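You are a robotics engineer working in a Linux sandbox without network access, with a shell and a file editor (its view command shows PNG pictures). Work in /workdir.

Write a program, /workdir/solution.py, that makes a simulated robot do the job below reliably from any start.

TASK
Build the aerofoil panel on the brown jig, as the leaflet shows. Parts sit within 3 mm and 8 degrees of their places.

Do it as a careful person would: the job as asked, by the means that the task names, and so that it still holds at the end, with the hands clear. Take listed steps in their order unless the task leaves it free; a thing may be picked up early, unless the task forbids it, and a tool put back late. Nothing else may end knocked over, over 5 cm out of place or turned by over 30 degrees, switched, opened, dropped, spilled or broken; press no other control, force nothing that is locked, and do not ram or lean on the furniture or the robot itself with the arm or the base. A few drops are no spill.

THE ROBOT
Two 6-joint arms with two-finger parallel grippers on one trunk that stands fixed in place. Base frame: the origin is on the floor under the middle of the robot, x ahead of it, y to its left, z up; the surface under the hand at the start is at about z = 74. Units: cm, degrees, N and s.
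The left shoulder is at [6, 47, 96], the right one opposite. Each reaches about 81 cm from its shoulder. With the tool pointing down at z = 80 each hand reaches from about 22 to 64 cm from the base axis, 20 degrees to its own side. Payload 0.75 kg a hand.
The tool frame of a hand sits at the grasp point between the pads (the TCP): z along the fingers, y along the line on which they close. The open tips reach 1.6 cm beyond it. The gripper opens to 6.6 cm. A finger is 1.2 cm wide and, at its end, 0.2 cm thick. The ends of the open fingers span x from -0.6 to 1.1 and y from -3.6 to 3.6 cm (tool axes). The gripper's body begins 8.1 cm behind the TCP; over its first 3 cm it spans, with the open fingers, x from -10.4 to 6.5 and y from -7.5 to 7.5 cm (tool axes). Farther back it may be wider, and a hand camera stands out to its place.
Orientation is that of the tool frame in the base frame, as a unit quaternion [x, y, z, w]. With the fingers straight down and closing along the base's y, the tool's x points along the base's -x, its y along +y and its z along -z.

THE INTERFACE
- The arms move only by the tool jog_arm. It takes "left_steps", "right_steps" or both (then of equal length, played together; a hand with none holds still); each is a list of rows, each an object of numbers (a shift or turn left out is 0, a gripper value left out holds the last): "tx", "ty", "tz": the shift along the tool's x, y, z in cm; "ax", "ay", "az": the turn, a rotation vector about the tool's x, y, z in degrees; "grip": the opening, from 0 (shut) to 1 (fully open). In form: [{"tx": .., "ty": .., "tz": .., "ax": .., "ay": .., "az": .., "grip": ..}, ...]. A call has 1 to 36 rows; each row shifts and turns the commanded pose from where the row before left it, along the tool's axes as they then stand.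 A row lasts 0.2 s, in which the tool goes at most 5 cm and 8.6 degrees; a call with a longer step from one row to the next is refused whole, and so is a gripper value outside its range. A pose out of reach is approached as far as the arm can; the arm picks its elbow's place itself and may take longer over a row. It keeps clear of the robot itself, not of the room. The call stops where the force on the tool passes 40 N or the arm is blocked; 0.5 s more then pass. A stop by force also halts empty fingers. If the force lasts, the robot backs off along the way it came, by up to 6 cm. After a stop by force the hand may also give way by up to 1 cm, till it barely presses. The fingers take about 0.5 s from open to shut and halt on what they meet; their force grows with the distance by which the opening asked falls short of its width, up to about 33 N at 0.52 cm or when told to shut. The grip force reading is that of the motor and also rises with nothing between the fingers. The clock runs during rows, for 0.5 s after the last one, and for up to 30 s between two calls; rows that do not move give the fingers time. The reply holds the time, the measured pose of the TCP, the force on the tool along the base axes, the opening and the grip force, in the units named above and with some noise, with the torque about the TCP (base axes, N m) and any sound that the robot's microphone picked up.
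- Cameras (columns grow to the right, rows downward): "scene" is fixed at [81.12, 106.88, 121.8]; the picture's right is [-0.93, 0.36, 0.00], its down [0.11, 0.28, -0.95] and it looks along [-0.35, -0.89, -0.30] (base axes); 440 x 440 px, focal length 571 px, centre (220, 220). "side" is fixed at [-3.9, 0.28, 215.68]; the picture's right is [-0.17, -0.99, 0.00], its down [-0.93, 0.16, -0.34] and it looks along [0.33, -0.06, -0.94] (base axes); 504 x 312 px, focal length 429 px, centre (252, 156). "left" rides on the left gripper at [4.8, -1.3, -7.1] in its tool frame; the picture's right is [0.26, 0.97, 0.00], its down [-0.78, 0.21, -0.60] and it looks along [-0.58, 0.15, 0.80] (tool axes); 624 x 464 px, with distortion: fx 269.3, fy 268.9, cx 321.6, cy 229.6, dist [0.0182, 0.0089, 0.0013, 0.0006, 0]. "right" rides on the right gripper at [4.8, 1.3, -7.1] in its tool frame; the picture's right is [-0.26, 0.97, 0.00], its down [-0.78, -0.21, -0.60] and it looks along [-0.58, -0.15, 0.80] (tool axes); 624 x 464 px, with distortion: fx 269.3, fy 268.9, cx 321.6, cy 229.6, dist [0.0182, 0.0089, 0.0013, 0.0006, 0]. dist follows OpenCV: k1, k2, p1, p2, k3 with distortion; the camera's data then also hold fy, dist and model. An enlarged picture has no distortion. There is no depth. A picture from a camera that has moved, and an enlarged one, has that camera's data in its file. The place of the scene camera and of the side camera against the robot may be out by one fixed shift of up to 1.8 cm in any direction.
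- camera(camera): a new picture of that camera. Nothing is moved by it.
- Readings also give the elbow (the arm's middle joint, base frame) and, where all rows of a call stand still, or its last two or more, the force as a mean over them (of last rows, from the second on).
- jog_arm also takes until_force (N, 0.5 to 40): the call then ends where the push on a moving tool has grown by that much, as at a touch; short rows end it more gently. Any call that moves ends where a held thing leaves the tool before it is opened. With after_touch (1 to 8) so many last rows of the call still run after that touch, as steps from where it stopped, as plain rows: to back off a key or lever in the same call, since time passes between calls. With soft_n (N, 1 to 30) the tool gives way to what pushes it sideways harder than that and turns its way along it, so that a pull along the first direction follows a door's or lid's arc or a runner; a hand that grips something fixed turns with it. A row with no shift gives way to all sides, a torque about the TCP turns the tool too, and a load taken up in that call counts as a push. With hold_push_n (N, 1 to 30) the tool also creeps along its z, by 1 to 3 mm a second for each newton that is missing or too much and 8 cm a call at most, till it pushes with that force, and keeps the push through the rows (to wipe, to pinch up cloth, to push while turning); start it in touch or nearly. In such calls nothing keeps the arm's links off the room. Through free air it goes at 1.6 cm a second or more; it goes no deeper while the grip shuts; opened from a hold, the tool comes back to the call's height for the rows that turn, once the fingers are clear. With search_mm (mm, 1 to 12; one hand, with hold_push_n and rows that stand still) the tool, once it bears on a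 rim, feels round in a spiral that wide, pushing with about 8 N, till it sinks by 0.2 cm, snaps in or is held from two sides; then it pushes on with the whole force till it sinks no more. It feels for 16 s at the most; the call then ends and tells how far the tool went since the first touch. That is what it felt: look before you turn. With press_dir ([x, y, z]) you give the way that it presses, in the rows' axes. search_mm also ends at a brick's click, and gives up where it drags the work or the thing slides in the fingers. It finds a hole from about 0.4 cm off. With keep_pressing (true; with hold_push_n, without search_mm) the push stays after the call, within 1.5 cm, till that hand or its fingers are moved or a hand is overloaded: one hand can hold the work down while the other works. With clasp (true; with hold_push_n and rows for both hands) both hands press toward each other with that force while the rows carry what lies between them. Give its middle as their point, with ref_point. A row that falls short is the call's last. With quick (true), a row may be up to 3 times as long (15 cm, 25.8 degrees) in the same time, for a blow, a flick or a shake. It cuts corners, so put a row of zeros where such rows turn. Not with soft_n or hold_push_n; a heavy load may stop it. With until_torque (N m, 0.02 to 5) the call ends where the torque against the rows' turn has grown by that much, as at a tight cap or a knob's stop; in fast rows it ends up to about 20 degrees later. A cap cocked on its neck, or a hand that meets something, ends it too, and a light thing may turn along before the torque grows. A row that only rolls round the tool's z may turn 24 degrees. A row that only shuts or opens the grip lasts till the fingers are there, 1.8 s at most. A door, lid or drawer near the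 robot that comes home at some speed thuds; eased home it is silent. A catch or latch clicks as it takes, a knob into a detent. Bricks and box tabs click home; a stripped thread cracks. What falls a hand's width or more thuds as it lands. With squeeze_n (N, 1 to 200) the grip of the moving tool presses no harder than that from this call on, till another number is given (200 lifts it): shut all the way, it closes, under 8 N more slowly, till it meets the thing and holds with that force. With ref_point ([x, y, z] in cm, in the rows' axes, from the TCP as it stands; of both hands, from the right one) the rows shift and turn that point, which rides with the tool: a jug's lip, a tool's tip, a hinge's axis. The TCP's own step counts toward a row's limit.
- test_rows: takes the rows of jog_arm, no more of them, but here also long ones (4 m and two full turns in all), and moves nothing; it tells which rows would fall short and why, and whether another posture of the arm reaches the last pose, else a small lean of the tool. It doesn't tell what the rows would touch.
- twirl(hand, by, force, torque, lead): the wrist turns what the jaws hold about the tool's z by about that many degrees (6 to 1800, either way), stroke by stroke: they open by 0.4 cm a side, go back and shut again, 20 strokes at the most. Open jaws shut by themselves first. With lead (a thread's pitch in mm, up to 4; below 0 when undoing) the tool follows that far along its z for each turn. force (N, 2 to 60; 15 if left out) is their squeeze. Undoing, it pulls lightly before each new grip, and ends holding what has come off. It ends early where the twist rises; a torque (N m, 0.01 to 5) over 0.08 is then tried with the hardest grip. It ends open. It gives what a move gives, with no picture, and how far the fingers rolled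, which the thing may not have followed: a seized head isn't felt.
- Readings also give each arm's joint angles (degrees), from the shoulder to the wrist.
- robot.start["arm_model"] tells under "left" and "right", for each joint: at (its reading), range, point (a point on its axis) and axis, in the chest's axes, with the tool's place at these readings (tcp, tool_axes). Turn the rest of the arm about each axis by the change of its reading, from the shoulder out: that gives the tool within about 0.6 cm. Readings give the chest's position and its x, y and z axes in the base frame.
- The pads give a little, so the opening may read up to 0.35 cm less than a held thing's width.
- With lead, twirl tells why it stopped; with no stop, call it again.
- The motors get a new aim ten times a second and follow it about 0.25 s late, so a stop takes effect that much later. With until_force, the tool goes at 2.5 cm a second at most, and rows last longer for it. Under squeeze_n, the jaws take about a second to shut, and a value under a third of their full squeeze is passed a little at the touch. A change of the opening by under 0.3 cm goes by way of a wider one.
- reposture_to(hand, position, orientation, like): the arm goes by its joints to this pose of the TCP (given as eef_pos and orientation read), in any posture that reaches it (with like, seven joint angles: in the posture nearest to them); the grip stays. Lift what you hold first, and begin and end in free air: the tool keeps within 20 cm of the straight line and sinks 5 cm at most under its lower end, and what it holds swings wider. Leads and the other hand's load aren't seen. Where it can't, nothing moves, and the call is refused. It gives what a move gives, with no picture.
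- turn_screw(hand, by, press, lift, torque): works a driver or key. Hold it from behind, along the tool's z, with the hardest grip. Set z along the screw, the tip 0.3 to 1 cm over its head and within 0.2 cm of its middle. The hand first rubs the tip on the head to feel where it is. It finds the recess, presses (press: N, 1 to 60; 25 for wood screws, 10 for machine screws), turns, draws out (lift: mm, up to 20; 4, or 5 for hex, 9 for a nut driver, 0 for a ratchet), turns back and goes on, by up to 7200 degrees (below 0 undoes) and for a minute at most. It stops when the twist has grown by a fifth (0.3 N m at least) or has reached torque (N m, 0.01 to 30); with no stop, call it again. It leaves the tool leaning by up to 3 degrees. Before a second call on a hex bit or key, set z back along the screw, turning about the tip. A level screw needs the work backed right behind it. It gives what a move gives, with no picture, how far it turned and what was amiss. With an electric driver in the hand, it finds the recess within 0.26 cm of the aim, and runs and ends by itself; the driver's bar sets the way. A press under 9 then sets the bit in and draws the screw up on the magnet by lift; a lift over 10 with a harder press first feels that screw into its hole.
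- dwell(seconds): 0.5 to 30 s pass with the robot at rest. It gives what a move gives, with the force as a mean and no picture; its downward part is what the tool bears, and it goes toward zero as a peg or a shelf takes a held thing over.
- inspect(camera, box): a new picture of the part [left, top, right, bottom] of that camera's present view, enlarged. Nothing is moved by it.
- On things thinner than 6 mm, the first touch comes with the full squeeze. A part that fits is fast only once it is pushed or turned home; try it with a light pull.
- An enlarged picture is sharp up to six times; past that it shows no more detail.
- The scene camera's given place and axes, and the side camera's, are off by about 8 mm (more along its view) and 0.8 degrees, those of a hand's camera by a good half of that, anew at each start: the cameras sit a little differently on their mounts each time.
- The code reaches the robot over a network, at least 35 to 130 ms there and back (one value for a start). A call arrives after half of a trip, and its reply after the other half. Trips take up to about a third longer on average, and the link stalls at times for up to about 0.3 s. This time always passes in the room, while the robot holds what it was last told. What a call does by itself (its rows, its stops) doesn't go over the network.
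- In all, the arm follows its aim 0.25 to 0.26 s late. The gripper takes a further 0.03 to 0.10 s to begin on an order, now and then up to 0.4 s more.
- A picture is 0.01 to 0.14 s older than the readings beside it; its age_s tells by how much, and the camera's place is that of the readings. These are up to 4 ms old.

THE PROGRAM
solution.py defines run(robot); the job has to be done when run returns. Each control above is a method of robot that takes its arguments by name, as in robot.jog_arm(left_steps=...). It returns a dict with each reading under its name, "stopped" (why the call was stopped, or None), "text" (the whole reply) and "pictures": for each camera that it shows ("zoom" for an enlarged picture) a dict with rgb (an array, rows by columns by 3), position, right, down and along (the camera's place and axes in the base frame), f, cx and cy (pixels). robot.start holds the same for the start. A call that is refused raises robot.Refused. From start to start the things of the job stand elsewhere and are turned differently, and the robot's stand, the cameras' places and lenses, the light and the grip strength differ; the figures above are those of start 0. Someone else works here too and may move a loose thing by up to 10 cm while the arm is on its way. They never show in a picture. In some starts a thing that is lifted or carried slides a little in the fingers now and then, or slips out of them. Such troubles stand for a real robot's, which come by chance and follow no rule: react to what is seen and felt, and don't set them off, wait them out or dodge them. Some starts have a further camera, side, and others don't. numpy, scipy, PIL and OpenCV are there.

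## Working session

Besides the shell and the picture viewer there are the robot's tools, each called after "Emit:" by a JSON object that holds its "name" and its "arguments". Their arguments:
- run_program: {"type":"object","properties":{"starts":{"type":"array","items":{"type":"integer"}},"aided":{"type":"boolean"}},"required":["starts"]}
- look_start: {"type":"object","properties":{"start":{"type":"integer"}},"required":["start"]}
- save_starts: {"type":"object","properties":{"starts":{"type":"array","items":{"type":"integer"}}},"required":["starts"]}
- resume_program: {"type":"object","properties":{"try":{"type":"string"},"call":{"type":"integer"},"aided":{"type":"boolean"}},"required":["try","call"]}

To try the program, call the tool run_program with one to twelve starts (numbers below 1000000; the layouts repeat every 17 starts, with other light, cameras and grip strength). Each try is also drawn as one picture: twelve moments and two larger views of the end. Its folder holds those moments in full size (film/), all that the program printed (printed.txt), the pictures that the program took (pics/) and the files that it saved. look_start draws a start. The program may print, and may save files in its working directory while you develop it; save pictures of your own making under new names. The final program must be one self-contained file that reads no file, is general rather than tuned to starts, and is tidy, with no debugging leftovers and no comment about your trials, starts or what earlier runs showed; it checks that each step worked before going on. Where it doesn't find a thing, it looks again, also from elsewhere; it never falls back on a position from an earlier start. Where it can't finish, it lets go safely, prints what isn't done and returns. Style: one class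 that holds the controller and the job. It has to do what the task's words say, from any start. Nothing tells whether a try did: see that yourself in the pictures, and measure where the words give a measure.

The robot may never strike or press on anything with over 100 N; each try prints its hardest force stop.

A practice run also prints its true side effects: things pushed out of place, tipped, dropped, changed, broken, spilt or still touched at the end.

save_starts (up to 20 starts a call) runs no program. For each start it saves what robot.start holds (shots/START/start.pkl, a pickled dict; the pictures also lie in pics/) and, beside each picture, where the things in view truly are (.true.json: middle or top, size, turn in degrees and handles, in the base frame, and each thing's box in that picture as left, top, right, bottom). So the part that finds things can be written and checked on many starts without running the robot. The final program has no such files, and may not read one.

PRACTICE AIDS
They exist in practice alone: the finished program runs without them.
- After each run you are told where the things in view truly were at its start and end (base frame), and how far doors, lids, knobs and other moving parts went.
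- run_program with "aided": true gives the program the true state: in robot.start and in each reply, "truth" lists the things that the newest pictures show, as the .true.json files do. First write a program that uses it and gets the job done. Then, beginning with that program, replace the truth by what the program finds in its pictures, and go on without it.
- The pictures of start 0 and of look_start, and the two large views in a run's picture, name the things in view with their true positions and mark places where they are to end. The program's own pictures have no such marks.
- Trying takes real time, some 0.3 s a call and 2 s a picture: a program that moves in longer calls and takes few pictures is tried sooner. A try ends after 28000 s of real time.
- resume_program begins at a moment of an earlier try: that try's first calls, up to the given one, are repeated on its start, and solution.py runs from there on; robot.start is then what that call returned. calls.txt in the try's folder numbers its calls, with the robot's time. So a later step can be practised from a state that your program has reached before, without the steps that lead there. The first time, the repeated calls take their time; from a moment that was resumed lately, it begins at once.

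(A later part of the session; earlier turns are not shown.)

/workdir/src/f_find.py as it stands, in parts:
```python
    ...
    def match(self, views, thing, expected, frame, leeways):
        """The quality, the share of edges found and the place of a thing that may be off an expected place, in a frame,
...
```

View /workdir/tmp/m2.png

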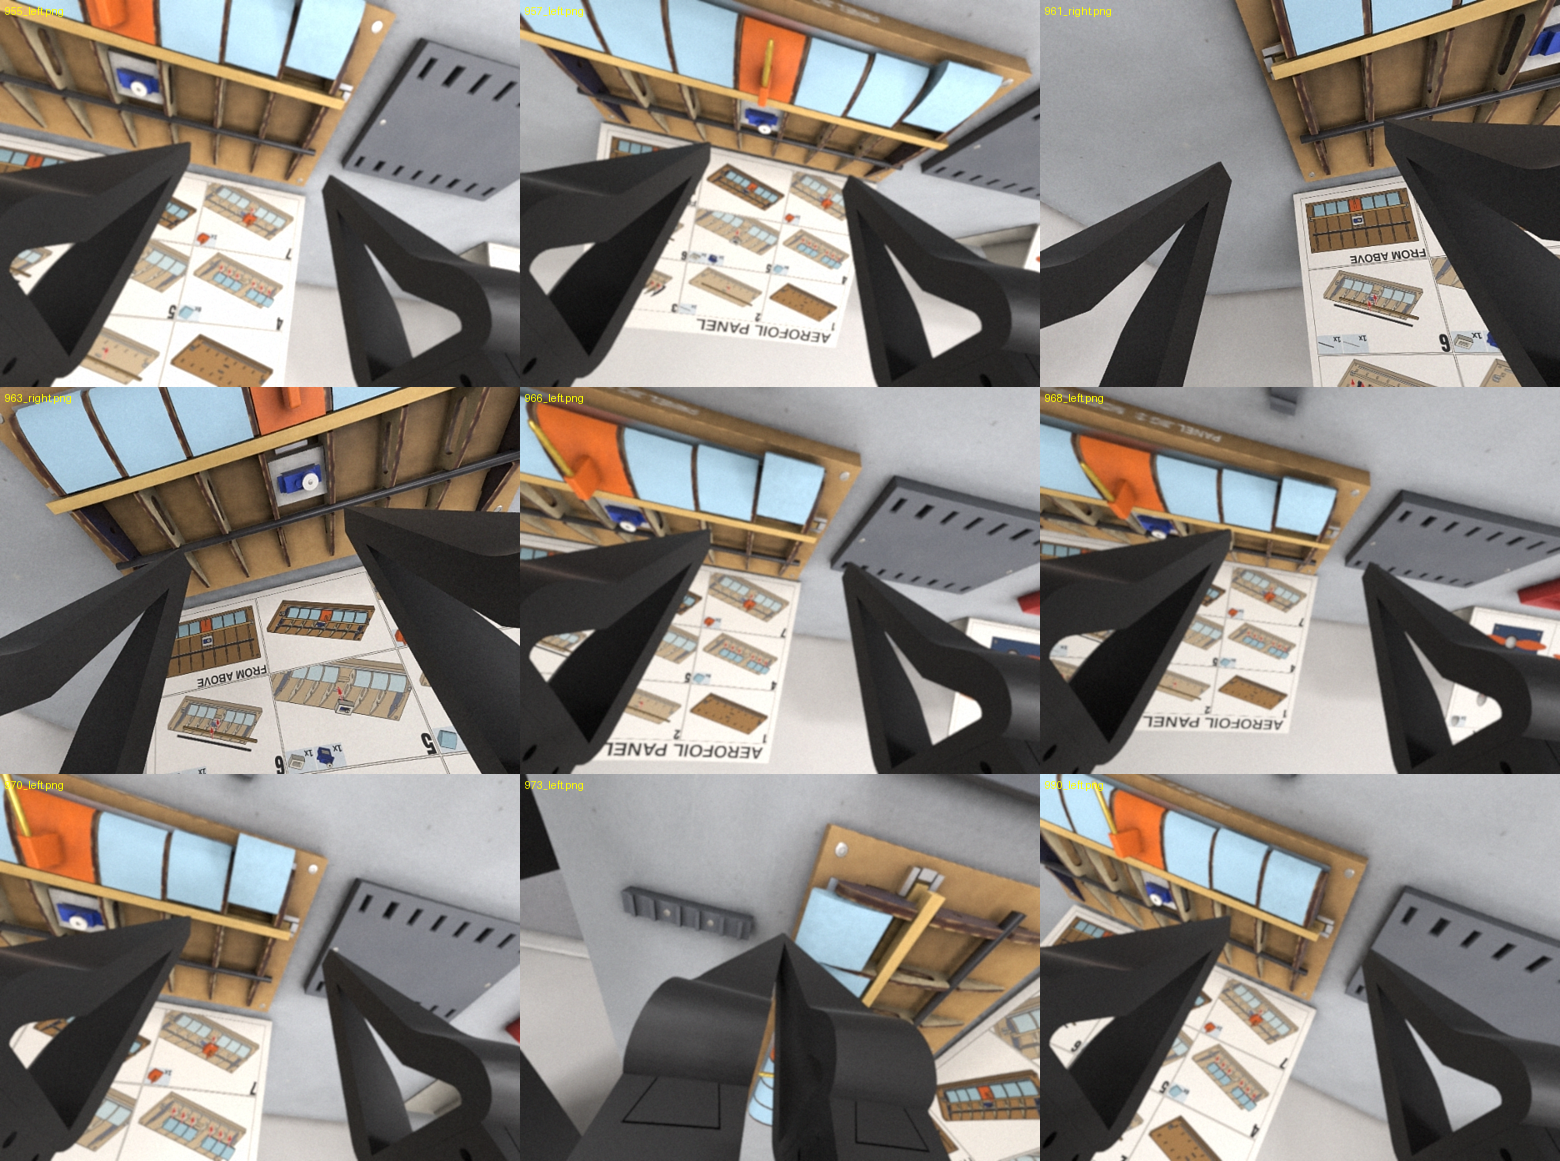

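```bash
cd /workdir; python - <<'E'
import glob,re,numpy as np
rows=[];fin=[]
for f in sorted(glob.glob('/workdir/runs/0[34]*/trace.txt')):
    run=f.split('/')[-2]
    if run[:3] not in('031','032','034','035','036','037','038','043'): continue
    step=None;L=open(f).read().split('\n');seq=[];pre=None;last=None;moved=[]
    for i,l in enumerate(L):
        m=re.match(r'\s*(\d+)\s+=== (\d+)',l)
        if m:
            if step==17 and last is not None: fin.append(last)
            step=int(m[2]) if step not in(20,21) else 21
        m=re.match(r'\s*(\d+)\s+track (.) ok.*@ \[([^\]]*)\]\[([^\]]*)\]',l)
        if m:
            p=np.array([float(x) for x in m[3].split()]);r=np.array([float(x) for x in m[4].split()])
            if step==20 and abs(p[0]+6)<2 and abs(p[1])>2 and p[0]<-6.17: moved.append((round(p[1]),round(p[0]+6,2)))
            if step==17:
                last=p[0]
                if any(' lower ' in x for x in L[max(i-3,0):i]) and 'misfit' in L[i+1] and p[2]<4:
                    yaw=(r[2]+90)%180-90
                    seq.append(f'x{p[0]:.2f} yaw{yaw:+.1f} z{p[2]-2.2:.2f}'+('R' if any('rub' in x for x in L[i-4:i]) else ''))
    if seq: print(run[:3],run[9:].ljust(5),' | '.join(seq[:4]),moved or '')
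print(np.percentile(fin,[5,25,50,75,95]))
E
```

```text
031 100   x-3.23 yaw+0.1 z0.00 
031 101   x-3.27 yaw-0.2 z0.07 
031 102   x-3.13 yaw+0.0 z0.73 | x-3.14 yaw+0.1 z0.69R | x-3.23 yaw-0.1 z-0.03R 
031 103   x-3.24 yaw-0.1 z0.01 
031 105   x-3.06 yaw-0.3 z0.75 | x-3.23 yaw+0.0 z-0.02R 
031 106   x-3.11 yaw+0.2 z0.72 | x-3.13 yaw-0.2 z0.66R | x-3.21 yaw-0.3 z0.62R | x-3.26 yaw+0.1 z-0.01 [(5, np.float64(-0.19))]
031 107   x-3.23 yaw+0.0 z0.05 
031 108   x-3.22 yaw+0.4 z0.45 | x-3.23 yaw+0.7 z0.42R | x-3.27 yaw+0.2 z0.03R [(-9, np.float64(-0.67))]
031 11    x-3.19 yaw-0.1 z-0.20 
031 2     x-3.23 yaw+0.1 z0.38 | x-3.26 yaw-0.1 z0.00R 
031 6     x-3.22 yaw+0.0 z0.01 
037 1001  x-3.33 yaw+0.1 z0.04 
037 1006  x-3.12 yaw-0.3 z0.66 | x-3.29 yaw+0.1 z0.05R 
037 1024  x-3.13 yaw+0.3 z0.70 | x-3.18 yaw+0.5 z0.54R | x-3.30 yaw-0.1 z0.04R 
037 1028  x-3.12 yaw+0.0 z0.73 | x-3.24 yaw-0.3 z0.51R | x-3.26 yaw+0.0 z0.06R 
037 1033  x-3.34 yaw-0.1 z0.05 
037 1039  x-3.23 yaw+0.0 z0.02 
037 1043  x-3.25 yaw+0.2 z0.07 [(-14, np.float64(-0.2))]
037 1047  x-3.10 yaw+0.0 z0.65 | x-3.12 yaw+0.0 z0.68R | x-3.19 yaw-0.4 z0.54R | x-3.24 yaw+0.0 z-0.07 [(5, np.float64(-0.24))]
037 1048  x-3.22 yaw+0.2 z0.42 | x-3.22 yaw+0.2 z0.41R | x-3.27 yaw+0.0 z0.05R [(-14, np.float64(-0.19))]
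037 1050  x-3.26 yaw-0.1 z0.06 
037 1054  x-3.28 yaw+0.0 z0.51 | x-3.27 yaw+0.1 z0.04R 
038 111   x-3.11 yaw-0.2 z0.64 | x-3.18 yaw-0.6 z0.54R | x-3.25 yaw+0.1 z0.03R [(5, np.float64(-0.84))]
038 113   x-3.26 yaw+0.3 z-0.13 
038 117   x-3.11 yaw+0.1 z0.74 | x-3.25 yaw+0.0 z0.01R 
038 118   x-3.25 yaw-0.1 z0.05 
038 119   x-3.28 yaw-0.1 z0.01 
038 120   x-3.38 yaw+0.3 z1.03 | x-3.23 yaw+0.0 z0.02R 
043 121   x-3.22 yaw-0.2 z0.74 | x-3.23 yaw+0.0 z-0.06R 
043 122   x-3.23 yaw+0.1 z0.45 | x-3.27 yaw+0.0 z0.05R 
043 123   x-3.18 yaw+0.6 z0.63 | x-3.21 yaw+0.3 z0.47R | x-3.20 yaw+0.4 z0.50R | x-3.10 yaw+0.0 z0.69 [(-5, np.float64(-0.62))]
043 124   x-3.12 yaw+0.0 z0.70 | x-3.12 yaw+0.1 z0.70R | x-3.24 yaw+0.1 z0.00R 
043 125   x-3.17 yaw+0.5 z0.68 | x-3.20 yaw+0.2 z0.51R | x-3.29 yaw-0.2 z-0.05R 
043 126   x-3.14 yaw+0.0 z0.66 | x-3.20 yaw-0.1 z0.60R | x-3.22 yaw+0.2 z-0.03R 
043 128   x-3.22 yaw+0.2 z-0.03 
043 129   x-3.25 yaw+0.1 z-0.04 [(-14, np.float64(-0.18)), (-5, np.float64(-0.18))]
043 130   x-3.11 yaw+0.0 z0.72 | x-3.13 yaw+0.1 z0.70R | x-3.25 yaw-0.4 z0.66R | x-3.26 yaw+0.0 z-0.01 [(-14, np.float64(-0.21))]
043 131   x-3.24 yaw-0.1 z0.01 
043 209   x-3.37 yaw+0.0 z0.75 | x-3.25 yaw+0.3 z0.04R 
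[-3.322 -3.29  -3.27  -3.24  -3.21 ]
```

```bash
cd /workdir && ls && wc -l solution.py src/*.py && cat src/i_job.py
```

```text
__pycache__
dev
dv.sh
mk.sh
mont.py
pics
rs.py
runs
shots
solution.py
src
start0
tmp
  2321 solution.py
   299 src/a_geom.py
   162 src/b_view.py
   111 src/c_arm.py
   118 src/d_kinds.py
   169 src/d_shapes.py
   345 src/e_core.py
   422 src/f_find.py
   160 src/g_plan.py
   337 src/h_move.py
   194 src/i_job.py
   159 src/x1.py
     5 src/x2.py
    27 src/x3.py
    12 src/x4.py
    31 src/y_debug.py
     4 src/z_run.py
  4876 total

    # ------------------------------------------------------------ the job

    def view_of(self, arm, x, y, distance, *attitude):
        """A picture of a spot of the table, given from the jig."""
        view = self.picture_of(arm, carry(self.jig.place, (x, y, -BOARD)), distance, *attitude)
        self.read_colours(view)
        return view

    def survey(self):
        """Finds the rack with the ribs, the stand, the leaflet and the loose parts."""
        left, right = self.left, self.right
        leaflet_views = [self.view_of(left, 13, 12, 32)]
        for y, distance in ((33, 32), (33, 36), (29, 28), (37, 40)):
            views = [self.view_of(left, -2, y, distance), self.view_of(left, -2, y, distance - 6, -90, 25, -90)]
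            if self.find_rack(views):
                break
        else:
            raise Failed("the rack was not found")
        for y, distance in ((8, 32), (4, 27), (11, 36)):
            bar_views = [self.view_of(arm, -21, y * arm.side, distance) for arm in (left, right)]
            if self.find_stand(bar_views):
                break
        leaflet_views.append(self.view_of(right, 13, -12, 32))
        self.find_leaflet(leaflet_views)
        for view in leaflet_views + bar_views:
            self.read_colours(view)
        for view in leaflet_views + bar_views[1:]:
            self.scan(view)
        for x in (19, 7, -6, -19):
            self.scan(self.view_of(right, x, -40, 32))
        for name, kind in self.kinds.items():
            if kind.long:
                self.find_bars(bar_views, kind, self.wanted(name))
        for name, kind in self.kinds.items():
            self.search(kind, self.wanted(name))

    def wanted(self, name):
        return sum(seat.name == name and not self.filled(seat) for seat in self.steps)

    def loose(self, kind):
        return [thing for thing in self.things if thing.kind is kind and thing.seat is None]

    def next_hint(self, kind):
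        """The newest spot, in the jig's frame, that hinted at a kind of part and has no known part on it."""
        for k, (hinted, spot) in reversed(list(enumerate(self.hints))):
            if hinted is kind:
                del self.hints[k]
                parts = [thing for thing in self.things if thing.kind and not thing.seat]
                if all(np.linalg.norm(carry(part.place, part.shape.cloud.mean(0)) - spot) > 2.5 for part in parts):
                    return carry(inv(self.jig.place), spot)[:2]
        return None

    def search(self, kind, count=1):
        """Looks for parts of a kind till so many are known: closely where there were hints, then all over the table."""
        spots = [(x, y) for x in (-20, -7, 6, 19) for y in (-44, -28, -10, 10, 28) if x < 15 or abs(y) > 20]
        spots = list(self.random.normal(spots, 2))
        here = np.array([-20, 0] if kind.long else [0, -20])
        views, examined = [], []
        while spots and len(self.loose(kind)) < count:
            hint = self.next_hint(kind) if len(views) % 3 < 2 else None
            here = spots.pop(np.linalg.norm(spots - here, axis=1).argmin()) if hint is None else hint
            try:
                views.append(self.view_of(self.nearer(here), *here, 33 if kind.long else 26 if hint is None else 21))
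                if kind.long:
                    self.find_bars(views[-3:], kind, count - len(self.loose(kind)))
                elif not kind.slender:
                    self.scan(views[-1], [kind])
                spot = self.stray_spot(views[-1], kind) if len(self.loose(kind)) < count and self.failures else None
                if spot is not None and all(np.linalg.norm(spot - other) > 4 for other in examined):
                    examined.append(spot)
                    self.examine(spot, kind)
            except Failed:
                continue

    def nearer(self, spot):
        """The arm for a spot that is given from the jig."""
        return self.left if spot[1] > 8 else self.right

    def examine(self, spot, kind):
        """Looks at a spot from above and from two sides for a part that has fallen there."""
        here = carry(inv(self.jig.place), spot)[:2]
        views = []
        for lean, toward in ((0, 0), (30, -70), (30, 70)):
            views.append(self.view_of(self.nearer(here), *here, 20 + kind.sizes[2] / 2, toward, lean, toward))
            self.calibrate(views[-1])
        self.find_fallen(views, kind)

    def recover(self):
        """Takes the hands up from whatever they are at, and puts aside a part whose hold can't be made out."""
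        for arm in self.arms:
            try:
                if self.free_room(arm, arm.tool()[None])[0] < 1.4:
                    self.glide(arm, shift(z=5) @ arm.tool())
                if arm.held:
                    try:
                        self.measure_hold(arm)
                    except Failed:
                        if arm.held:
                            self.set_aside(arm)
            except TROUBLE as failure:
                print(failure)

    def advance(self, seat):
        """Makes the next move toward a filled seat; a part that lies on the jig is dealt with before the others."""
        kind = self.kinds[seat.name]
        if not any(arm.held for arm in self.arms):
            self.search(kind, self.wanted(seat.name) if self.failures else 1)
        loose = self.loose(kind)
        parts = list(filter(self.holder, loose)) or list(filter(self.over_jig, loose)) or loose
        if not parts:
            raise Failed(f"no {seat.name} was found")
        for part in parts:
            if not self.holder(part) and not part.stuck and max(self.misfit(part, self.jig.place @ seat.place)) < 1.2:
                return self.settle(part, seat, self.look_at_seat(part))
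        _, move, arguments = min((self.plan(part, seat) for part in parts), key=lambda plan: plan[0])
        if move:
            return move(*arguments)
        for part in parts if self.failures % 2 else ():
            if self.holder(part):
                self.set_aside(self.holder(part))
            elif self.failures == 1:
                self.forget(part)
            else:
                self.drag_clear(part)
        raise Failed(f"there is no way to bring the {seat.name} to its place")

    def over_jig(self, thing):
        return self.board.gap(carry(inv(self.jig.place) @ thing.place, thing.shape.cloud) * [1, 1, 0], 1).min() <= 0

    def filled(self, seat):
        return any(thing.seat is seat for thing in self.things)

    def fill(self, seat):
        """Brings a part to a seat, move by move, with a new plan after each."""
        self.failures, self.tried = 0, []
        for _ in range(50):
            if self.filled(seat):
                self.reference = Shape().add(self.jig.shape, np.eye(4))
                for thing in self.things:
                    if thing.seat and "rib" in thing.seat.name:
                        self.reference.add(thing.shape, thing.seat.place)
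                return
            try:
                self.advance(seat)
            except TROUBLE as failure:
                print(failure)
                self.recover()
                self.failures += 1
            if self.failures > 12:
                break
        raise Failed(f"gave up on the {seat.name}")

    def check_panel(self):
        """Looks the panel over from both ends; a part in doubt loses its seat. The ribs hold the lower spar."""
        views = []
        for arm in self.arms:
            for y, lean in ((11, 0), (2, 15)):
                views.append(self.view_of(arm, -1, y * arm.side, 25, 0, lean, 0))
                self.calibrate(views[-1])
        for thing in [thing for thing in self.things if thing.seat in self.steps[1:]]:
            place = thing.place
            shown = [len(view.edges(thing.shape, inv(view.camera) @ place, self.screens(view, thing))[0])
                     for view in views]
            best = [views[k] for k in np.argsort(shown)[::-1]]
            if max(self.measure_seat(views[::2] if thing.kind.long else best[:2], thing, place)) > 0.22:
                thing.seat, thing.stuck = None, False
            thing.place = place

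    def leave(self):
        """Lets go of everything and takes the hands clear, with three tries for each."""
        for arm in self.arms * 3:
            try:
                if arm.held:
                    self.set_aside(arm)
                self.park(arm)
            except TROUBLE as failure:
                print(failure)
                self.recover()

    def build(self):
        try:
            self.get_bearings()
            self.survey()
            for seat in self.steps:
                self.fill(seat)
            self.check_panel()
            for seat in self.steps:
                self.fill(seat)
        except TROUBLE as failure:
            print(failure)
        self.leave()
        missing = [f"{seat.name} (part {k + 1})" for k, seat in enumerate(self.steps) if not self.filled(seat)]
        print("Not done: " + ", ".join(missing) if missing else "The panel is built.")
```

```bash
cd /workdir && cat src/h_move.py
```

```text
    # ------------------------------------------------------------ fine moves

    def glide(self, arm, *goals, **options):
        """Takes a hand along straight lines through poses."""
        tools = []
        for a, b in zip((arm.tool(), *goals), goals):
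            distance, angle = apart(a, b)
            shares = np.linspace(0, 1, int(max(distance / 0.9, angle / 4)) + 2)[1:, None]
            tools.extend(a @ exp6(log6(inv(a) @ b) * shares))
        postures = arm.joints(np.array(tools))
        if arm.room(postures).min() < -8:
            raise Failed(f"a way is out of the {arm.name} arm's reach")
        self.follow(arm, postures, arm.sag, **options)

    def nudge(self, arm, goal):
        """One correction of the aim toward a pose; a joint that has to turn back is first taken across its play."""
        miss = arm.joints(goal) - arm.q
        if not abs(miss).max() < 20 or abs(arm.load()).max() > 6:
            raise Failed(f"the {arm.name} arm does not get to a pose")
        crossing = np.where(abs(miss) > 0.04, np.sign(miss) * Arm.PLAY - arm.slack, 0)
        self.drive(arm, self.spaced(arm, [arm.aim, arm.aim + 0.9 * miss + 0.8 * crossing]))

    def correct(self, arm, goal, tolerance, tries=4, points=((0, 0, 1.6),), sink=0.0):
        """Corrects a hand till some points of it are near enough; it may stay too low by sink."""
        for k in range(tries):
            miss = carry(arm.tool(), points) - carry(goal, points)
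            low = np.clip(-miss[:, 2].mean(), 0, sink)
            worst = np.linalg.norm((miss + [0, 0, low]) * [1, 1, 0.3 if sink else 1], axis=1).max()
            if worst < tolerance * (1 + 0.1 * k):
                break
            self.nudge(arm, shift(z=-low) @ goal)

    def steady(self, arm, *target, **options):
        """The same in free air, where the arm's load can be read off."""
        self.correct(arm, *target, **options)
        arm.sag = arm.load()

    def lower(self, arm, goal, push=0.6, way=np.array([0, 0, -1.0])):
        """Takes a hand down, or another way, to a pose, or till it bears on something with its aim so far ahead."""
        for _ in range(18):
            rest = (goal - arm.tool())[:3, 3] @ way
            if rest < 0.05 or arm.strain() @ way > push:
                break
            self.nudge(arm, pose(-way * max(rest - 0.45, -0.1)) @ goal)

    # ------------------------------------------------------------ handling the parts

    def measure_hold(self, arm, views=None, fresh=False):
        """Finds how a part lies in the fingers. Tells whether it lies much as before, so that the plan still holds.

        It is flat between the pads, but may have slid or turned; one just picked up may be the other way round."""
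        self.check_grip(arm)
        thing, views, pads = arm.held, views or [self.look(arm)], shift(0.24, 0, 1.2)
        thing.place = arm.tool() @ arm.anchor
        leeways = [0.25, 0.04, 0.25, 0.7, 4, 0.7], [0.7, 0.04, 0.7, 0.7, 13, 0.7]
        if not self.track(views, thing, arm.tool() @ pads, leeways, thing.place @ thing.kind.twins if fresh else ()):
            raise Failed("a held part does not show")
        arm.hold = inv(arm.tool()) @ thing.place
        if apart(arm.hold, arm.anchor)[1] > 90:
            arm.anchor = arm.hold
            return False
        slide = log6(inv(pads) @ arm.hold @ inv(arm.anchor) @ pads) * [1, 0, 1, 0, 1, 0]
        if np.linalg.norm(slide[:3]) < 0.45 and abs(slide[4]) < 7:
            return True
        arm.anchor = pads @ exp6(slide) @ inv(pads) @ arm.anchor
        return False

    def check_grip(self, arm):
        """A part that has left the fingers is to be looked for along the way since it was last felt there."""
        thing = arm.held
        if not arm.grips(arm.span):
            arm.held = None
            self.hints.extend((thing.kind, spot) for spot in np.linspace(thing.felt_at, thing.place[:3, 3], 3)[:-1])
            self.forget(thing)
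            raise Failed(f"the {thing.kind.name} is no longer in the fingers")
        thing.felt_at = thing.place[:3, 3]

    def close_on(self, arm, thing, grasp, away):
        """Brings the open fingers round a part, along a way that a function of the distance gives, and shuts them."""
        tool, width, _ = grasp
        goal = thing.place @ tool
        self.glide(arm, away(goal, 3.5), away(goal, 2.6), width=opened(width))
        self.steady(arm, away(goal, 2.4), 0.25, sink=0.4)
        self.glide(arm, away(goal, 0.35))
        self.steady(arm, goal, 0.12)
        off = log6(inv(arm.tool()) @ goal)
        if np.linalg.norm(off[:3]) > 0.6:
            raise Failed("the fingers did not get round a part")
        self.drive(arm, [], 2, 0, squeeze_n=thing.kind.squeeze)
        if not arm.grips(width):
            self.grip(arm, opened(width))
            self.glide(arm, away(goal, 6))
            raise Failed("the fingers did not close on a part")
        arm.held, arm.span, arm.misses, thing.stuck = thing, width, 0, False
        arm.hold = arm.anchor = exp6(off * [1, 0, 1, 0, 1, 0]) @ inv(tool)
        self.check_grip(arm)

    def open_to_look(self, arm, poses, width):
        """A picture from the first of some poses that will do, with the fingers as wide open as there is room for."""
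        for tool in poses[arm.room(arm.joints(poses)) > 0]:
            for opening, need in ((6.6, 0.5), (opened(width), 0.1)):
                if self.free_room(arm, tool[None], opening)[0] > need:
                    self.travel(arm, tool, width=opening)
                    return self.look(arm)
        raise Failed(f"the {arm.name} hand has no room in front of a part")

    def pick(self, arm, thing, place, grasp):
        """Looks at a part once more from close by and, if it lies as planned for, takes and lifts it."""
        thing.place = place
        self.tried.append((arm, grasp[0]))
        self.park(self.other(arm))
        in_front = backed(place @ grasp[0], np.array([6.5, 5.5, 4.5, 3.5, 2.6]))
        self.find_again(self.open_to_look(arm, in_front, grasp[1]), thing)
        distance, angle = apart(place, thing.place)
        if distance < 1.0 and angle < 10:
            self.close_on(arm, thing, grasp, backed)
            self.glide(arm, shift(z=5) @ arm.tool())
            self.measure_hold(arm, fresh=True)

    def hand_over(self, giver, taker, place, grasp):
        thing = giver.held
        self.tried.append((taker, grasp[0]))
        self.park(taker)
        self.travel(giver, place @ inv(giver.hold))
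        if not self.measure_hold(giver):
            return
        view = self.open_to_look(taker, thing.place @ grasp[0] @ shift(z=-np.array([6, 5, 4])), grasp[1])
        held_at = thing.place
        if not self.track([view], thing, held_at @ grasp[0], [[0.3, 0.3, 0.3, 1, 1, 1]]):
            raise Failed("the second hand does not see the part")
        along = (inv(held_at) @ thing.place)[1, 3]
        if thing.kind.long and abs(along) > 1.2:
            giver.hold = giver.anchor = giver.hold @ shift(y=along)
            return self.move_hands()
        taker.trim, thing.place = held_at @ inv(thing.place), held_at
        self.close_on(taker, thing, grasp, lambda tool, distance: tool @ shift(z=-distance))
        giver.held = None
        self.grip(giver, opened(giver.span, 0.8))
        self.glide(giver, giver.tool() @ shift(z=-7))
        self.park(giver)
        self.measure_hold(taker)

    def let_go(self, arm, by):
        """Eases off, so that the fingers don't sink as they open, and opens them till they are free."""
        self.follow(arm, [arm.q], arm.sag)
        self.grip(arm, opened(arm.span, by))
        if arm.width > opened(arm.span, by) + 0.2:
            self.grip(arm, opened(arm.width, 0.5))
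        arm.held = None
        self.glide(arm, backed(arm.tool(), 6))

    def put_down(self, arm, place):
        self.park(self.other(arm))
        self.travel(arm, shift(z=4) @ place @ inv(arm.hold))
        if self.measure_hold(arm):
            self.glide(arm, shift(z=0.7) @ place @ inv(arm.hold))
            self.lower(arm, shift(z=-0.5) @ place @ inv(arm.hold), 0.35)
            self.let_go(arm, 1.4)

    def set_aside(self, arm):
        """Lets go of whatever a hand holds just above a free part of the table."""
        x, y, yaw = grid(np.arange(-21, 16, 3), np.arange(-48, 46, 3), np.arange(0, 360, 45))
        depth = max(carry(arm.hold, arm.held.shape.cloud)[:, 2].max(), 1.7)
        tools = self.jig.place @ shift(x, y, depth + 0.4 - BOARD) @ pointing(yaw)
        tools = tools[arm.room(arm.joints(tools)) > 8]
        beside_jig = carry(self.jig.place, (-5, 30 * arm.side, 0))
        tools = tools[np.argsort(np.linalg.norm(tools[:, :3, 3] - beside_jig, axis=1))]
        self.park(self.other(arm))
        for some in np.array_split(tools, 30):
            room = self.clearance(arm.held.shape, shift(z=1.6) @ some @ arm.hold, [arm.held, arm.body], 1.9)
            some = some[room >= 1.9]
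            some = some[self.free_room(arm, shift(z=1.2) @ some) > 1.4] if len(some) else some
            if len(some):
                self.travel(arm, shift(z=5) @ some[0])
                self.glide(arm, shift(z=1.2) @ some[0])
                self.lower(arm, some[0], 0.35)
                self.forget(arm.held)
                return self.let_go(arm, 2.5)
        raise Failed("there is no room to put a part down")

    def look_from(self, *arms):
        """Pictures from hands that are over the jig, each measured against it."""
        views = [self.look(arm) for arm in arms]
        for view in views:
            self.calibrate(view)
        return views

    def watch(self, arm):
        """Measures the jig and the hold in one picture; the other hand looks at the end of a long part."""
        return self.measure_hold(arm, self.look_from(*[self.other(arm)] * arm.held.kind.long, arm))

    def misfit(self, thing, place):
        """How far the ends of a part lie beside, and how far above, where they would at a place."""
        ends = thing.shape.ends()
        misses = min(carry(thing.place @ thing.kind.turns, ends) - carry(place, ends), key=lambda each: abs(each).sum())
        return np.linalg.norm(misses[:, :2], axis=1).max(), misses[:, 2].max()

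    def rub(self, arm, size):
        """Moves a hand's aim to and fro, along the span and across it, while it bears on something."""
        tool, load = arm.tool(), arm.load()
        moves = [shift(y=size), shift(y=-size), shift(0.6 * size, 0.6 * size), shift(-0.6 * size, -0.6 * size),
                 shift(-0.6 * size, 0.4 * size), shift(0.6 * size, -0.4 * size), shift()]
        self.follow(arm, np.repeat(arm.joints(np.array(moves) @ tool), 3, 0), load)

    def insert(self, arm, seat, goal):
        """Lines a held part up over its seat, lowers it in, and lets go once it is seen to be in."""
        thing, helper = arm.held, self.other(arm)
        drop = goal[2, 3] - (self.jig.place @ seat.place)[2, 3]

        def above(height):
            return shift(z=height - drop) @ goal @ inv(arm.hold)

        if not thing.kind.long:
            self.park(helper)
        self.travel(arm, above(seat.depth + 4))
        if thing.kind.long:
            end = carry(self.jig.place, (seat.place[0, 3], 17 * helper.side, 1))
            self.travel(helper, self.viewpoint(helper, end, 21), width=6.6)
            if not self.watch(arm):
                return
        self.glide(arm, above(seat.depth + 1.3))
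        for enough in (0.6, 0.75, 0.9):
            for height, tolerance in ((0.9, 0.2), (0.65, 0.075)):
                if not self.watch(arm):
                    return
                self.steady(arm, above(seat.depth + height), tolerance, 9, carry(arm.hold, thing.shape.ends()), 0.4)
            for size in (0, 0.3, 0.5):
                if size:
                    self.rub(arm, size)
                self.lower(arm, above(drop - 0.15))
                self.watch(arm)
                beside, over = self.misfit(thing, goal)
                if beside < 0.3 and over < enough * (seat.depth - drop):
                    self.let_go(arm, 0.5)
                    self.grip(arm, 6.6)
                    return self.settle(thing, seat, self.look_from(*[helper] * thing.kind.long, arm))
            self.glide(arm, shift(z=seat.depth + 1.3 - (thing.place[2, 3] - goal[2, 3] + drop)) @ arm.tool())
        arm.misses += 1
        raise Failed(f"the {seat.name} does not go in")

    def point_at(self, spot, but=None):
        """Brings the shut fingers of a hand to just above a spot on the jig. Gives the arm and its pose at the spot."""
        yaw, lean, toward = grid(np.arange(-180, 180, 30), np.arange(0, 41, 10), (-45, 0, 45))
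        tools = pose(spot) @ leaning(yaw, lean, toward) @ shift(-0.24, 0, -1.62)
        costs = self.access_costs(but, np.eye(4)[None], tools, np.zeros(len(tools)), 0)[0] + np.tile(lean / 10, 2)
        if not np.isfinite(costs.min()):
            raise Failed("no hand can get at a part to press on it")
        arm, tool = self.arms[costs.argmin() // len(tools)], tools[costs.argmin() % len(tools)]
        self.park(self.other(arm))
        self.travel(arm, shift(z=3.5) @ tool, width=0)
        self.look_from(arm)
        self.glide(arm, shift(z=0.9) @ tool)
        self.steady(arm, shift(z=0.7) @ tool, 0.12, sink=0.3)
        return arm, tool

    def shove(self, spot, way, distance):
        """Pushes a spot of a part sideways."""
        arm, tool = self.point_at(spot - 1.2 * way)
        self.steady(arm, tool, 0.12)
        self.lower(arm, pose((distance + 1.2) * way) @ tool, 0.7, way)
        clear = pose(-0.8 * way) @ arm.tool()
        self.glide(arm, clear, shift(z=5) @ clear)

    def press(self, thing, place):
        """Shoves a part toward its place if it can be; else presses on its highest spot and draws it that way."""
        there = min(thing.place @ thing.kind.turns, key=lambda each: apart(each, place)[1])
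        for spot, way in thing.kind.shoves:
            way = place[:3, :3] @ way
            distance = (carry(place, spot) - carry(there, spot)) @ way
            if distance > 0.16:
                return self.shove(carry(there, spot), way, distance)
        depths = (carry(there, thing.kind.spots) - carry(place, thing.kind.spots))[:, 2]
        spot = thing.kind.spots[depths.argmax()]
        arm, tool = self.point_at(carry(there, spot), thing)
        self.lower(arm, shift(z=-max(depths.max(), 0) - 0.4) @ tool, 0.7)
        way = (carry(place, spot * [1, 1, 0]) - carry(there, spot * [1, 1, 0]))[:2]
        if np.linalg.norm(way) > 0.15:
            self.correct(arm, shift(*np.clip(way, -0.5, 0.5)) @ arm.tool(), 0.07, 5)
        self.glide(arm, shift(z=5) @ arm.tool())

    def drag_clear(self, thing):
        """Draws a part that lies too close to something for any grasp into the open, with shut fingers on its top."""
        heading, distance = grid(np.arange(0, 360, 30), 0.8 * np.arange(1, 8))
        moves = spin("z", heading) @ shift(distance) @ spin("z", -heading)
        tools, widths, _ = (np.array(column) for column in zip(*thing.kind.grasps))
        costs = self.access_costs(thing, moves @ thing.place, tools, opened(widths), 0.3).min(1) + 0.3 * distance
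        skip = [thing, self.room] + [arm.body for arm in self.arms]
        room = self.clearance(thing.shape, shift(z=0.3) @ moves @ thing.place, skip, 3)
        costs[np.minimum.accumulate(room.reshape(12, -1), 1).ravel() < -0.1] = np.inf
        try:
            if np.isfinite(costs.min()):
                best = (costs - room).argmin()
                line = shift(z=np.arange(0, 6, 0.05)) @ thing.place @ pose(thing.shape.solids[0][0].mean(0))
                top = line[thing.shape.gap((inv(thing.place) @ line)[:, :3, 3], 1) <= 0][-1]
                arm, tool = self.point_at(top[:3, 3], thing)
                self.lower(arm, shift(z=-0.8) @ tool, 0.5)
                way = pose(np.linspace(0, moves[best, :3, 3], int(distance[best] / 0.3) + 2)[1:]) @ arm.tool()
                self.follow(arm, arm.joints(way), arm.load(), rest=1)
                self.glide(arm, shift(z=5) @ arm.tool())
        finally:
            self.forget(thing)

    def look_at_seat(self, thing):
        """New pictures of a part on the jig, of a long part one of either end."""
        x, y = (inv(self.jig.place) @ thing.place)[:2, 3]
        spots = [(self.right, -14), (self.left, 14)] if thing.kind.long else [(self.nearer((x, y)), y)]
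        views = []
        for arm, y in spots:
            views.append(self.view_of(arm, x, y, 22, 0, self.random.uniform(0, 30), self.random.uniform(-60, 60)))
            self.calibrate(views[-1])
        return views

    def measure_seat(self, views, thing, place):
        """How far a part that should be at a place lies beside it and above it; infinitely far if it does not show."""
        guesses = list(place @ thing.kind.twins) + ([thing.place] if max(self.misfit(thing, place)) > 0.5 else [])
        thing.place = place
        leeways = [0.15, 0.15, 0.2, 1, 1.5, 0.7], thing.kind.play
        if self.track(views, thing, place, leeways, guesses) > thing.kind.clarity:
            beside, over = self.misfit(thing, place)
            if over > -0.2:
                return beside, over
        return np.inf, np.inf

    def settle(self, thing, seat, views):
        """Makes sure that a part lies in its seat: presses it home if it is a little off, and looks again."""
        place, thing.seat, thing.stuck = self.jig.place @ seat.place, None, True
        beside, over = self.measure_seat(views, thing, place)
        for attempt in range(5):
            if attempt:
                if beside < 2:
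                    self.press(thing, place)
                beside, over = self.measure_seat(self.look_at_seat(thing), thing, place)
            if max(beside, over) < 0.19 + 0.02 * attempt:
                thing.place, thing.seat = place, seat
                return
        raise Failed(f"the {seat.name} does not sit in its place")
```

```bash
cd /workdir && ls runs | tail -8 && ls runs/046* | head -30 && ls dev && cat dv.sh && cat mk.sh && cat src/d_kinds.py
```

```text
046_start322
046_start323
046_start324
046_start325
046_start326
046_start327
046_start328
046_start329
runs/046_start318:
calls.txt
film
film.png
pics
printed.txt
solution.py

runs/046_start319:
calls.txt
film
film.png
pics
printed.txt
solution.py

runs/046_start320:
calls.txt
film
film.png
pics
printed.txt
solution.py

runs/046_start321:
calls.txt
film
film.png
pics
printed.txt
a1.py
a10.py
a11.py
a12.py
a13.py
a2.py
a3.py
a4.py
a5.py
a6.py
a7.py
a8.py
a9.py
b1.py
b10.py
b2.py
b3.py
b4.py
b5.py
b6.py
b7.py
b8.py
b9.py
c1.py
c2.py
c3.py
c4.py
c5.py
c6.py
c7.py
c8.py
c9.py
cat.py
d1.py
d2.py
d3.py
d4.py
d5.py
d6.py
e1.py
e2.py
e3.py
e30.py
e4.py
e5.py
e6.py
e7.py
e8.py
e9.py
ed.py
eq.py
exp_base.py
f1.py
f2.py
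f3.py
f4.py
f5.py
f6.py
fin.py
g1.py
g2.py
g3.py
g4.py
g5.py
h1.py
k0.py
k1.py
k2.py
k3.py
lib.py
m1.py
m2.py
m3.py
m4.py
n1.py
n2.py
n3.py
n4.py
n5.py
n6.py
n7.py
n8.py
n9.py
off.py
ofit.py
old
p0_geom.py
p1.py
p1_arm.py
q1.py
r1.py
s1.py
sag.py
t.sh
t1.py
tailpics.py
v.py
w1.py
w2.py
#!/bin/sh
# dv.sh 'ONLY' [RUN STEP]
cd /workdir
python - "$@" <<'P'
import os,sys,pickle,base64,zlib
s=None
if len(sys.argv)>2:
    d=pickle.load(open(f'runs/{sys.argv[2]}/log.pkl','rb'))['snaps'][int(sys.argv[3])];s=base64.b64encode(zlib.compress(pickle.dumps(d))).decode();print('resume at call',d['n'])
open('src/x2.py','w').write(f'\n\nONLY = {sys.argv[1]}\nSTATE = {s!r}\nDROPS = {os.environ.get("DROPS", [])}\n')
P
./mk.sh y_debug.py x1.py x2.py
#!/bin/sh
cd /workdir/src; cat a_geom.py b_view.py c_arm.py d_shapes.py d_kinds.py e_core.py f_find.py g_plan.py h_move.py i_job.py "$@" > ../solution.py; python -m py_compile ../solution.py


def jaws(width, floor, frames=np.eye(4), xs=(0,), leans=(0,), cost=0.0):
    """Grasps that close along a frame's y and reach down to its z = floor: the tool's pose, the width and a cost."""
    x, lean, flip = grid(xs, leans, (0, 180))
    tips = shift(x, 0, floor + 0.5 * abs(np.sin(np.radians(lean)))) @ pointing(0, lean) @ spin("z", flip)
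    tools = tips @ shift(-0.24, 0, -1.62)
    return [(frame @ tool, width, cost + abs(slant) / 45)
            for frame in frames.reshape(-1, 4, 4) for tool, slant in zip(tools, lean)]


def all_round(axis, width, middle, depth=0.3):
    """Grasps from every side that close along an axis of a part."""
    frame = {"x": spin("z", 90), "y": np.eye(4), "z": spin("x", 90)}[axis]
    return jaws(width, -depth, pose(middle) @ frame @ spin("y", np.arange(0, 360, 30)), cost=3)


class Kind:
    """A kind of part: its form, its grasps, and its colour by warmth (red over blue), redness and brightness."""

    def __init__(self, name, shape, colour, grasps, spots, turns=(), twins=(), squeeze=200, drops=(0,), white=None,
                 shoves=(), play=(0.3, 0.3, 0.6, 3, 6, 2), clarity=0.1):
        self.name, self.shape, self.colour, self.squeeze = name, shape, colour, squeeze
        self.turns = np.array([np.eye(4), *turns])       # those that leave it looking the same
        self.twins = np.reshape(twins, (-1, 4, 4))       # those that could be mistaken for it
        self.drops = np.array(drops)                     # the heights from which it slides home by itself
        self.spots = np.array(spots)                     # where it may be pressed on
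        self.shoves = shoves                             # where, and which way, it may be pushed from the side
        self.white = white                               # points on a white piece of it
        self.play = play                                 # how far it may lie off its seat
        self.clarity = clarity                           # how well it has to show there
        self.sizes = np.sort(np.ptp(shape.cloud, axis=0))
        self.long, self.slender = bool(self.sizes[2] > 30), bool(self.sizes[2] > 10)
        self.rests = shape.rests()
        self.grasps = [grasp for grasp in grasps
                       if shape.clearance(gripper(round(grasp[1] + 0.2, 1)), grasp[0][None], 0.1)[0] > 0]


def kinds():
    ends, across, leans = (np.eye(4), spin("z", 180)), spin("z", 90), np.arange(-45, 46, 15)
    bar_spots, rib_spots = [(0, y, 0.4) for y in (-13.8, 0, 13.8)], [(-4.6, 0, 2.55), (0, 0, 2.33), (4.2, 0, 1.52)]

    def upset(axis, height):
        return shift(z=height) @ spin(axis, 180)

    def bar_grasps(floor):
        return [grasp for y in np.arange(-3, 4) * 4.6 for grasp in jaws(0.8, floor, across, [y], leans, abs(y) / 3)]

    def rib_grasps(width):
        along = zip((-6.8, -4.5, -2.1, -0.1, 1.9, 4.6, 6.6), (0.8, 1.1, 1.1, 1.1, 0.7, 0.3, 0.15),
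                    (5, 3, 1, 0, 1, 3, 5))
        upright = [grasp for x, floor, cost in along for grasp in jaws(width, floor, xs=[x], leans=leans, cost=cost)]
        flat = shift(-1, 0, 1.25) @ spin("x", np.array([90, -90]))
        return (upright + jaws(width, -1.2, spin("y", 180), (-1.9, 2.1), (-45, 0, 45), 3)
                + jaws(2.5, 0.03 - width / 2, flat, leans=(-20, 0, 20), cost=3))

    def nose_grasps():
        return (all_round("y", 4.1, (0.4, 0, 1.3)) + all_round("x", 4.5, (0, 0, 1.0), 0.4)
                + all_round("z", 2.55, (1.2, 0, 1.28)))

    return {kind.name: kind for kind in (
        Kind("spruce spar", spar(), lambda warm, red, bright: (warm > 0.32) & (red < 0.4), bar_grasps(-0.28), bar_spots,
             [end @ spin("y", roll) for end in ends for roll in (0, 90, 180, 270)][1:]),
        Kind("carbon tube", tube(), lambda warm, red, bright: (bright < -0.55) & (abs(warm) < 0.25),
             bar_grasps(-0.35), bar_spots,
             [end @ spin("y", roll) for end in ends for roll in (0, -30, -15, 15, 30)][1:]),
        Kind("plywood rib", rib(0.2, [(-5.89, 1.16, 0.58, 0), (-0.23, 1.13, 0.51, 1.22)]),
             lambda warm, red, bright: (warm > 0.15) & (warm < 0.46), rib_grasps(0.4), rib_spots),
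        Kind("end rib", rib(0.3, [(-0.27, 1.13, 0.28, 0)]),
             lambda warm, red, bright: ((warm < -0.15) | (abs(warm - 0.3) < 0.15)) & (bright < -0.4),
             rib_grasps(0.6), rib_spots),
        Kind("foam block", nose_block(),
             lambda warm, red, bright: (warm < -0.12) & (warm > -0.45) & (red < 0.48 * warm),
             jaws(4.1, 1.65, xs=[1.1], leans=leans) + nose_grasps(), [(0.8, 0, 2.48)],
             twins=[ends[1], upset("x", 2.6), upset("y", 2.6)], squeeze=8, drops=(1.05,),
             play=(0.8, 0.1, 0.5, 1, 9, 1), clarity=1.55,
             shoves=[((-2.27, 0, 0.87), (1, 0, 0)), ((2.23, 0, 0.5), (-1, 0, 0))]),
        Kind("tray", tray(), lambda warm, red, bright: (bright > 0.11) & (abs(warm - 0.05) < 0.14),
             jaws(3.38, 0.72, across, (-0.8, 0, 0.8), np.arange(-30, 31, 10)) + jaws(4.08, 0.8, leans=leans, cost=1)
             + all_round("x", 3.38, (0, 0, 0.8)) + all_round("y", 4.08, (0, 0, 0.8))
             + all_round("z", 1.55, (1.15, 0, 0.78)) + all_round("z", 1.55, (-1.15, 0, 0.78)),
             [(-1.23, 0, 1.55), (1.23, 0, 1.55)], ends[1:], [upset("x", 1.55)], drops=(0, 1.75)),
        Kind("servo", servo(), lambda warm, red, bright: (warm < -0.42) & (bright > -1.05),
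             jaws(1.19, 1.65, across, leans=leans) + jaws(2.3, 1.85, leans=leans, cost=1.5)
             + all_round("x", 1.19, (0, 0, 1.1), 0.2) + all_round("y", 2.3, (0, 0, 0.8), 0.2), [(0, 0.4, 3.03)],
             twins=ends[1:], drops=(0, 0.4), white=level(circle(0, 0.56, 0.35, 8), 2.95)),
        Kind("pitot block", pitot(), lambda warm, red, bright: (warm > 0.8) & (red > 0.42),
             jaws(0.58, 3.0, xs=[0.4], leans=leans) + all_round("y", 0.58, (0.4, 0, 3.7), 0.2) + nose_grasps(),
             [(0.4, 0, 4.58)],
             twins=ends[1:]))}


class Thing:
    """Something in the room. A part has a kind, and a seat once it lies where it belongs."""

    def __init__(self, shape, place=None, kind=None):
        self.shape, self.place, self.kind = shape, place, kind
        self.seat, self.merit = None, 0.0
        self.felt_at = None     # where it was last known to be in the fingers
        self.askew = False      # it was found fallen, and need not lie on a level face
        self.stuck = False      # it lies near its seat and pressing did not bring it home


class Seat:
    """Where a part belongs on the jig, and how deep it goes in between its neighbours."""

    def __init__(self, name, place, depth):
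        self.name, self.place, self.depth = name, place, depth


def leaflet_steps():
    bays = (STATIONS[1:] + STATIONS[:-1]) / 2 + [0.05, 0, 0, 0, 0, 0, -0.05]
    return ([Seat("spruce spar", shift(-3.28, 0, 0.4), 0.7)]
            + [Seat("end rib" if abs(y) > 16 else "plywood rib", shift(y=y), 1.1) for y in STATIONS]
            + [Seat("foam block", shift(-6, y), 2.6) for y in np.delete(bays, 3)]
            + [Seat("tray", shift(-0.2), 2.5), Seat("servo", shift(-0.2), 1.55),
               Seat("spruce spar", shift(-3.29, 0, 2.2), 0.8), Seat("carbon tube", shift(2.93, 0, 1.38), 1.0),
               Seat("pitot block", shift(-6), 2.6)])
```

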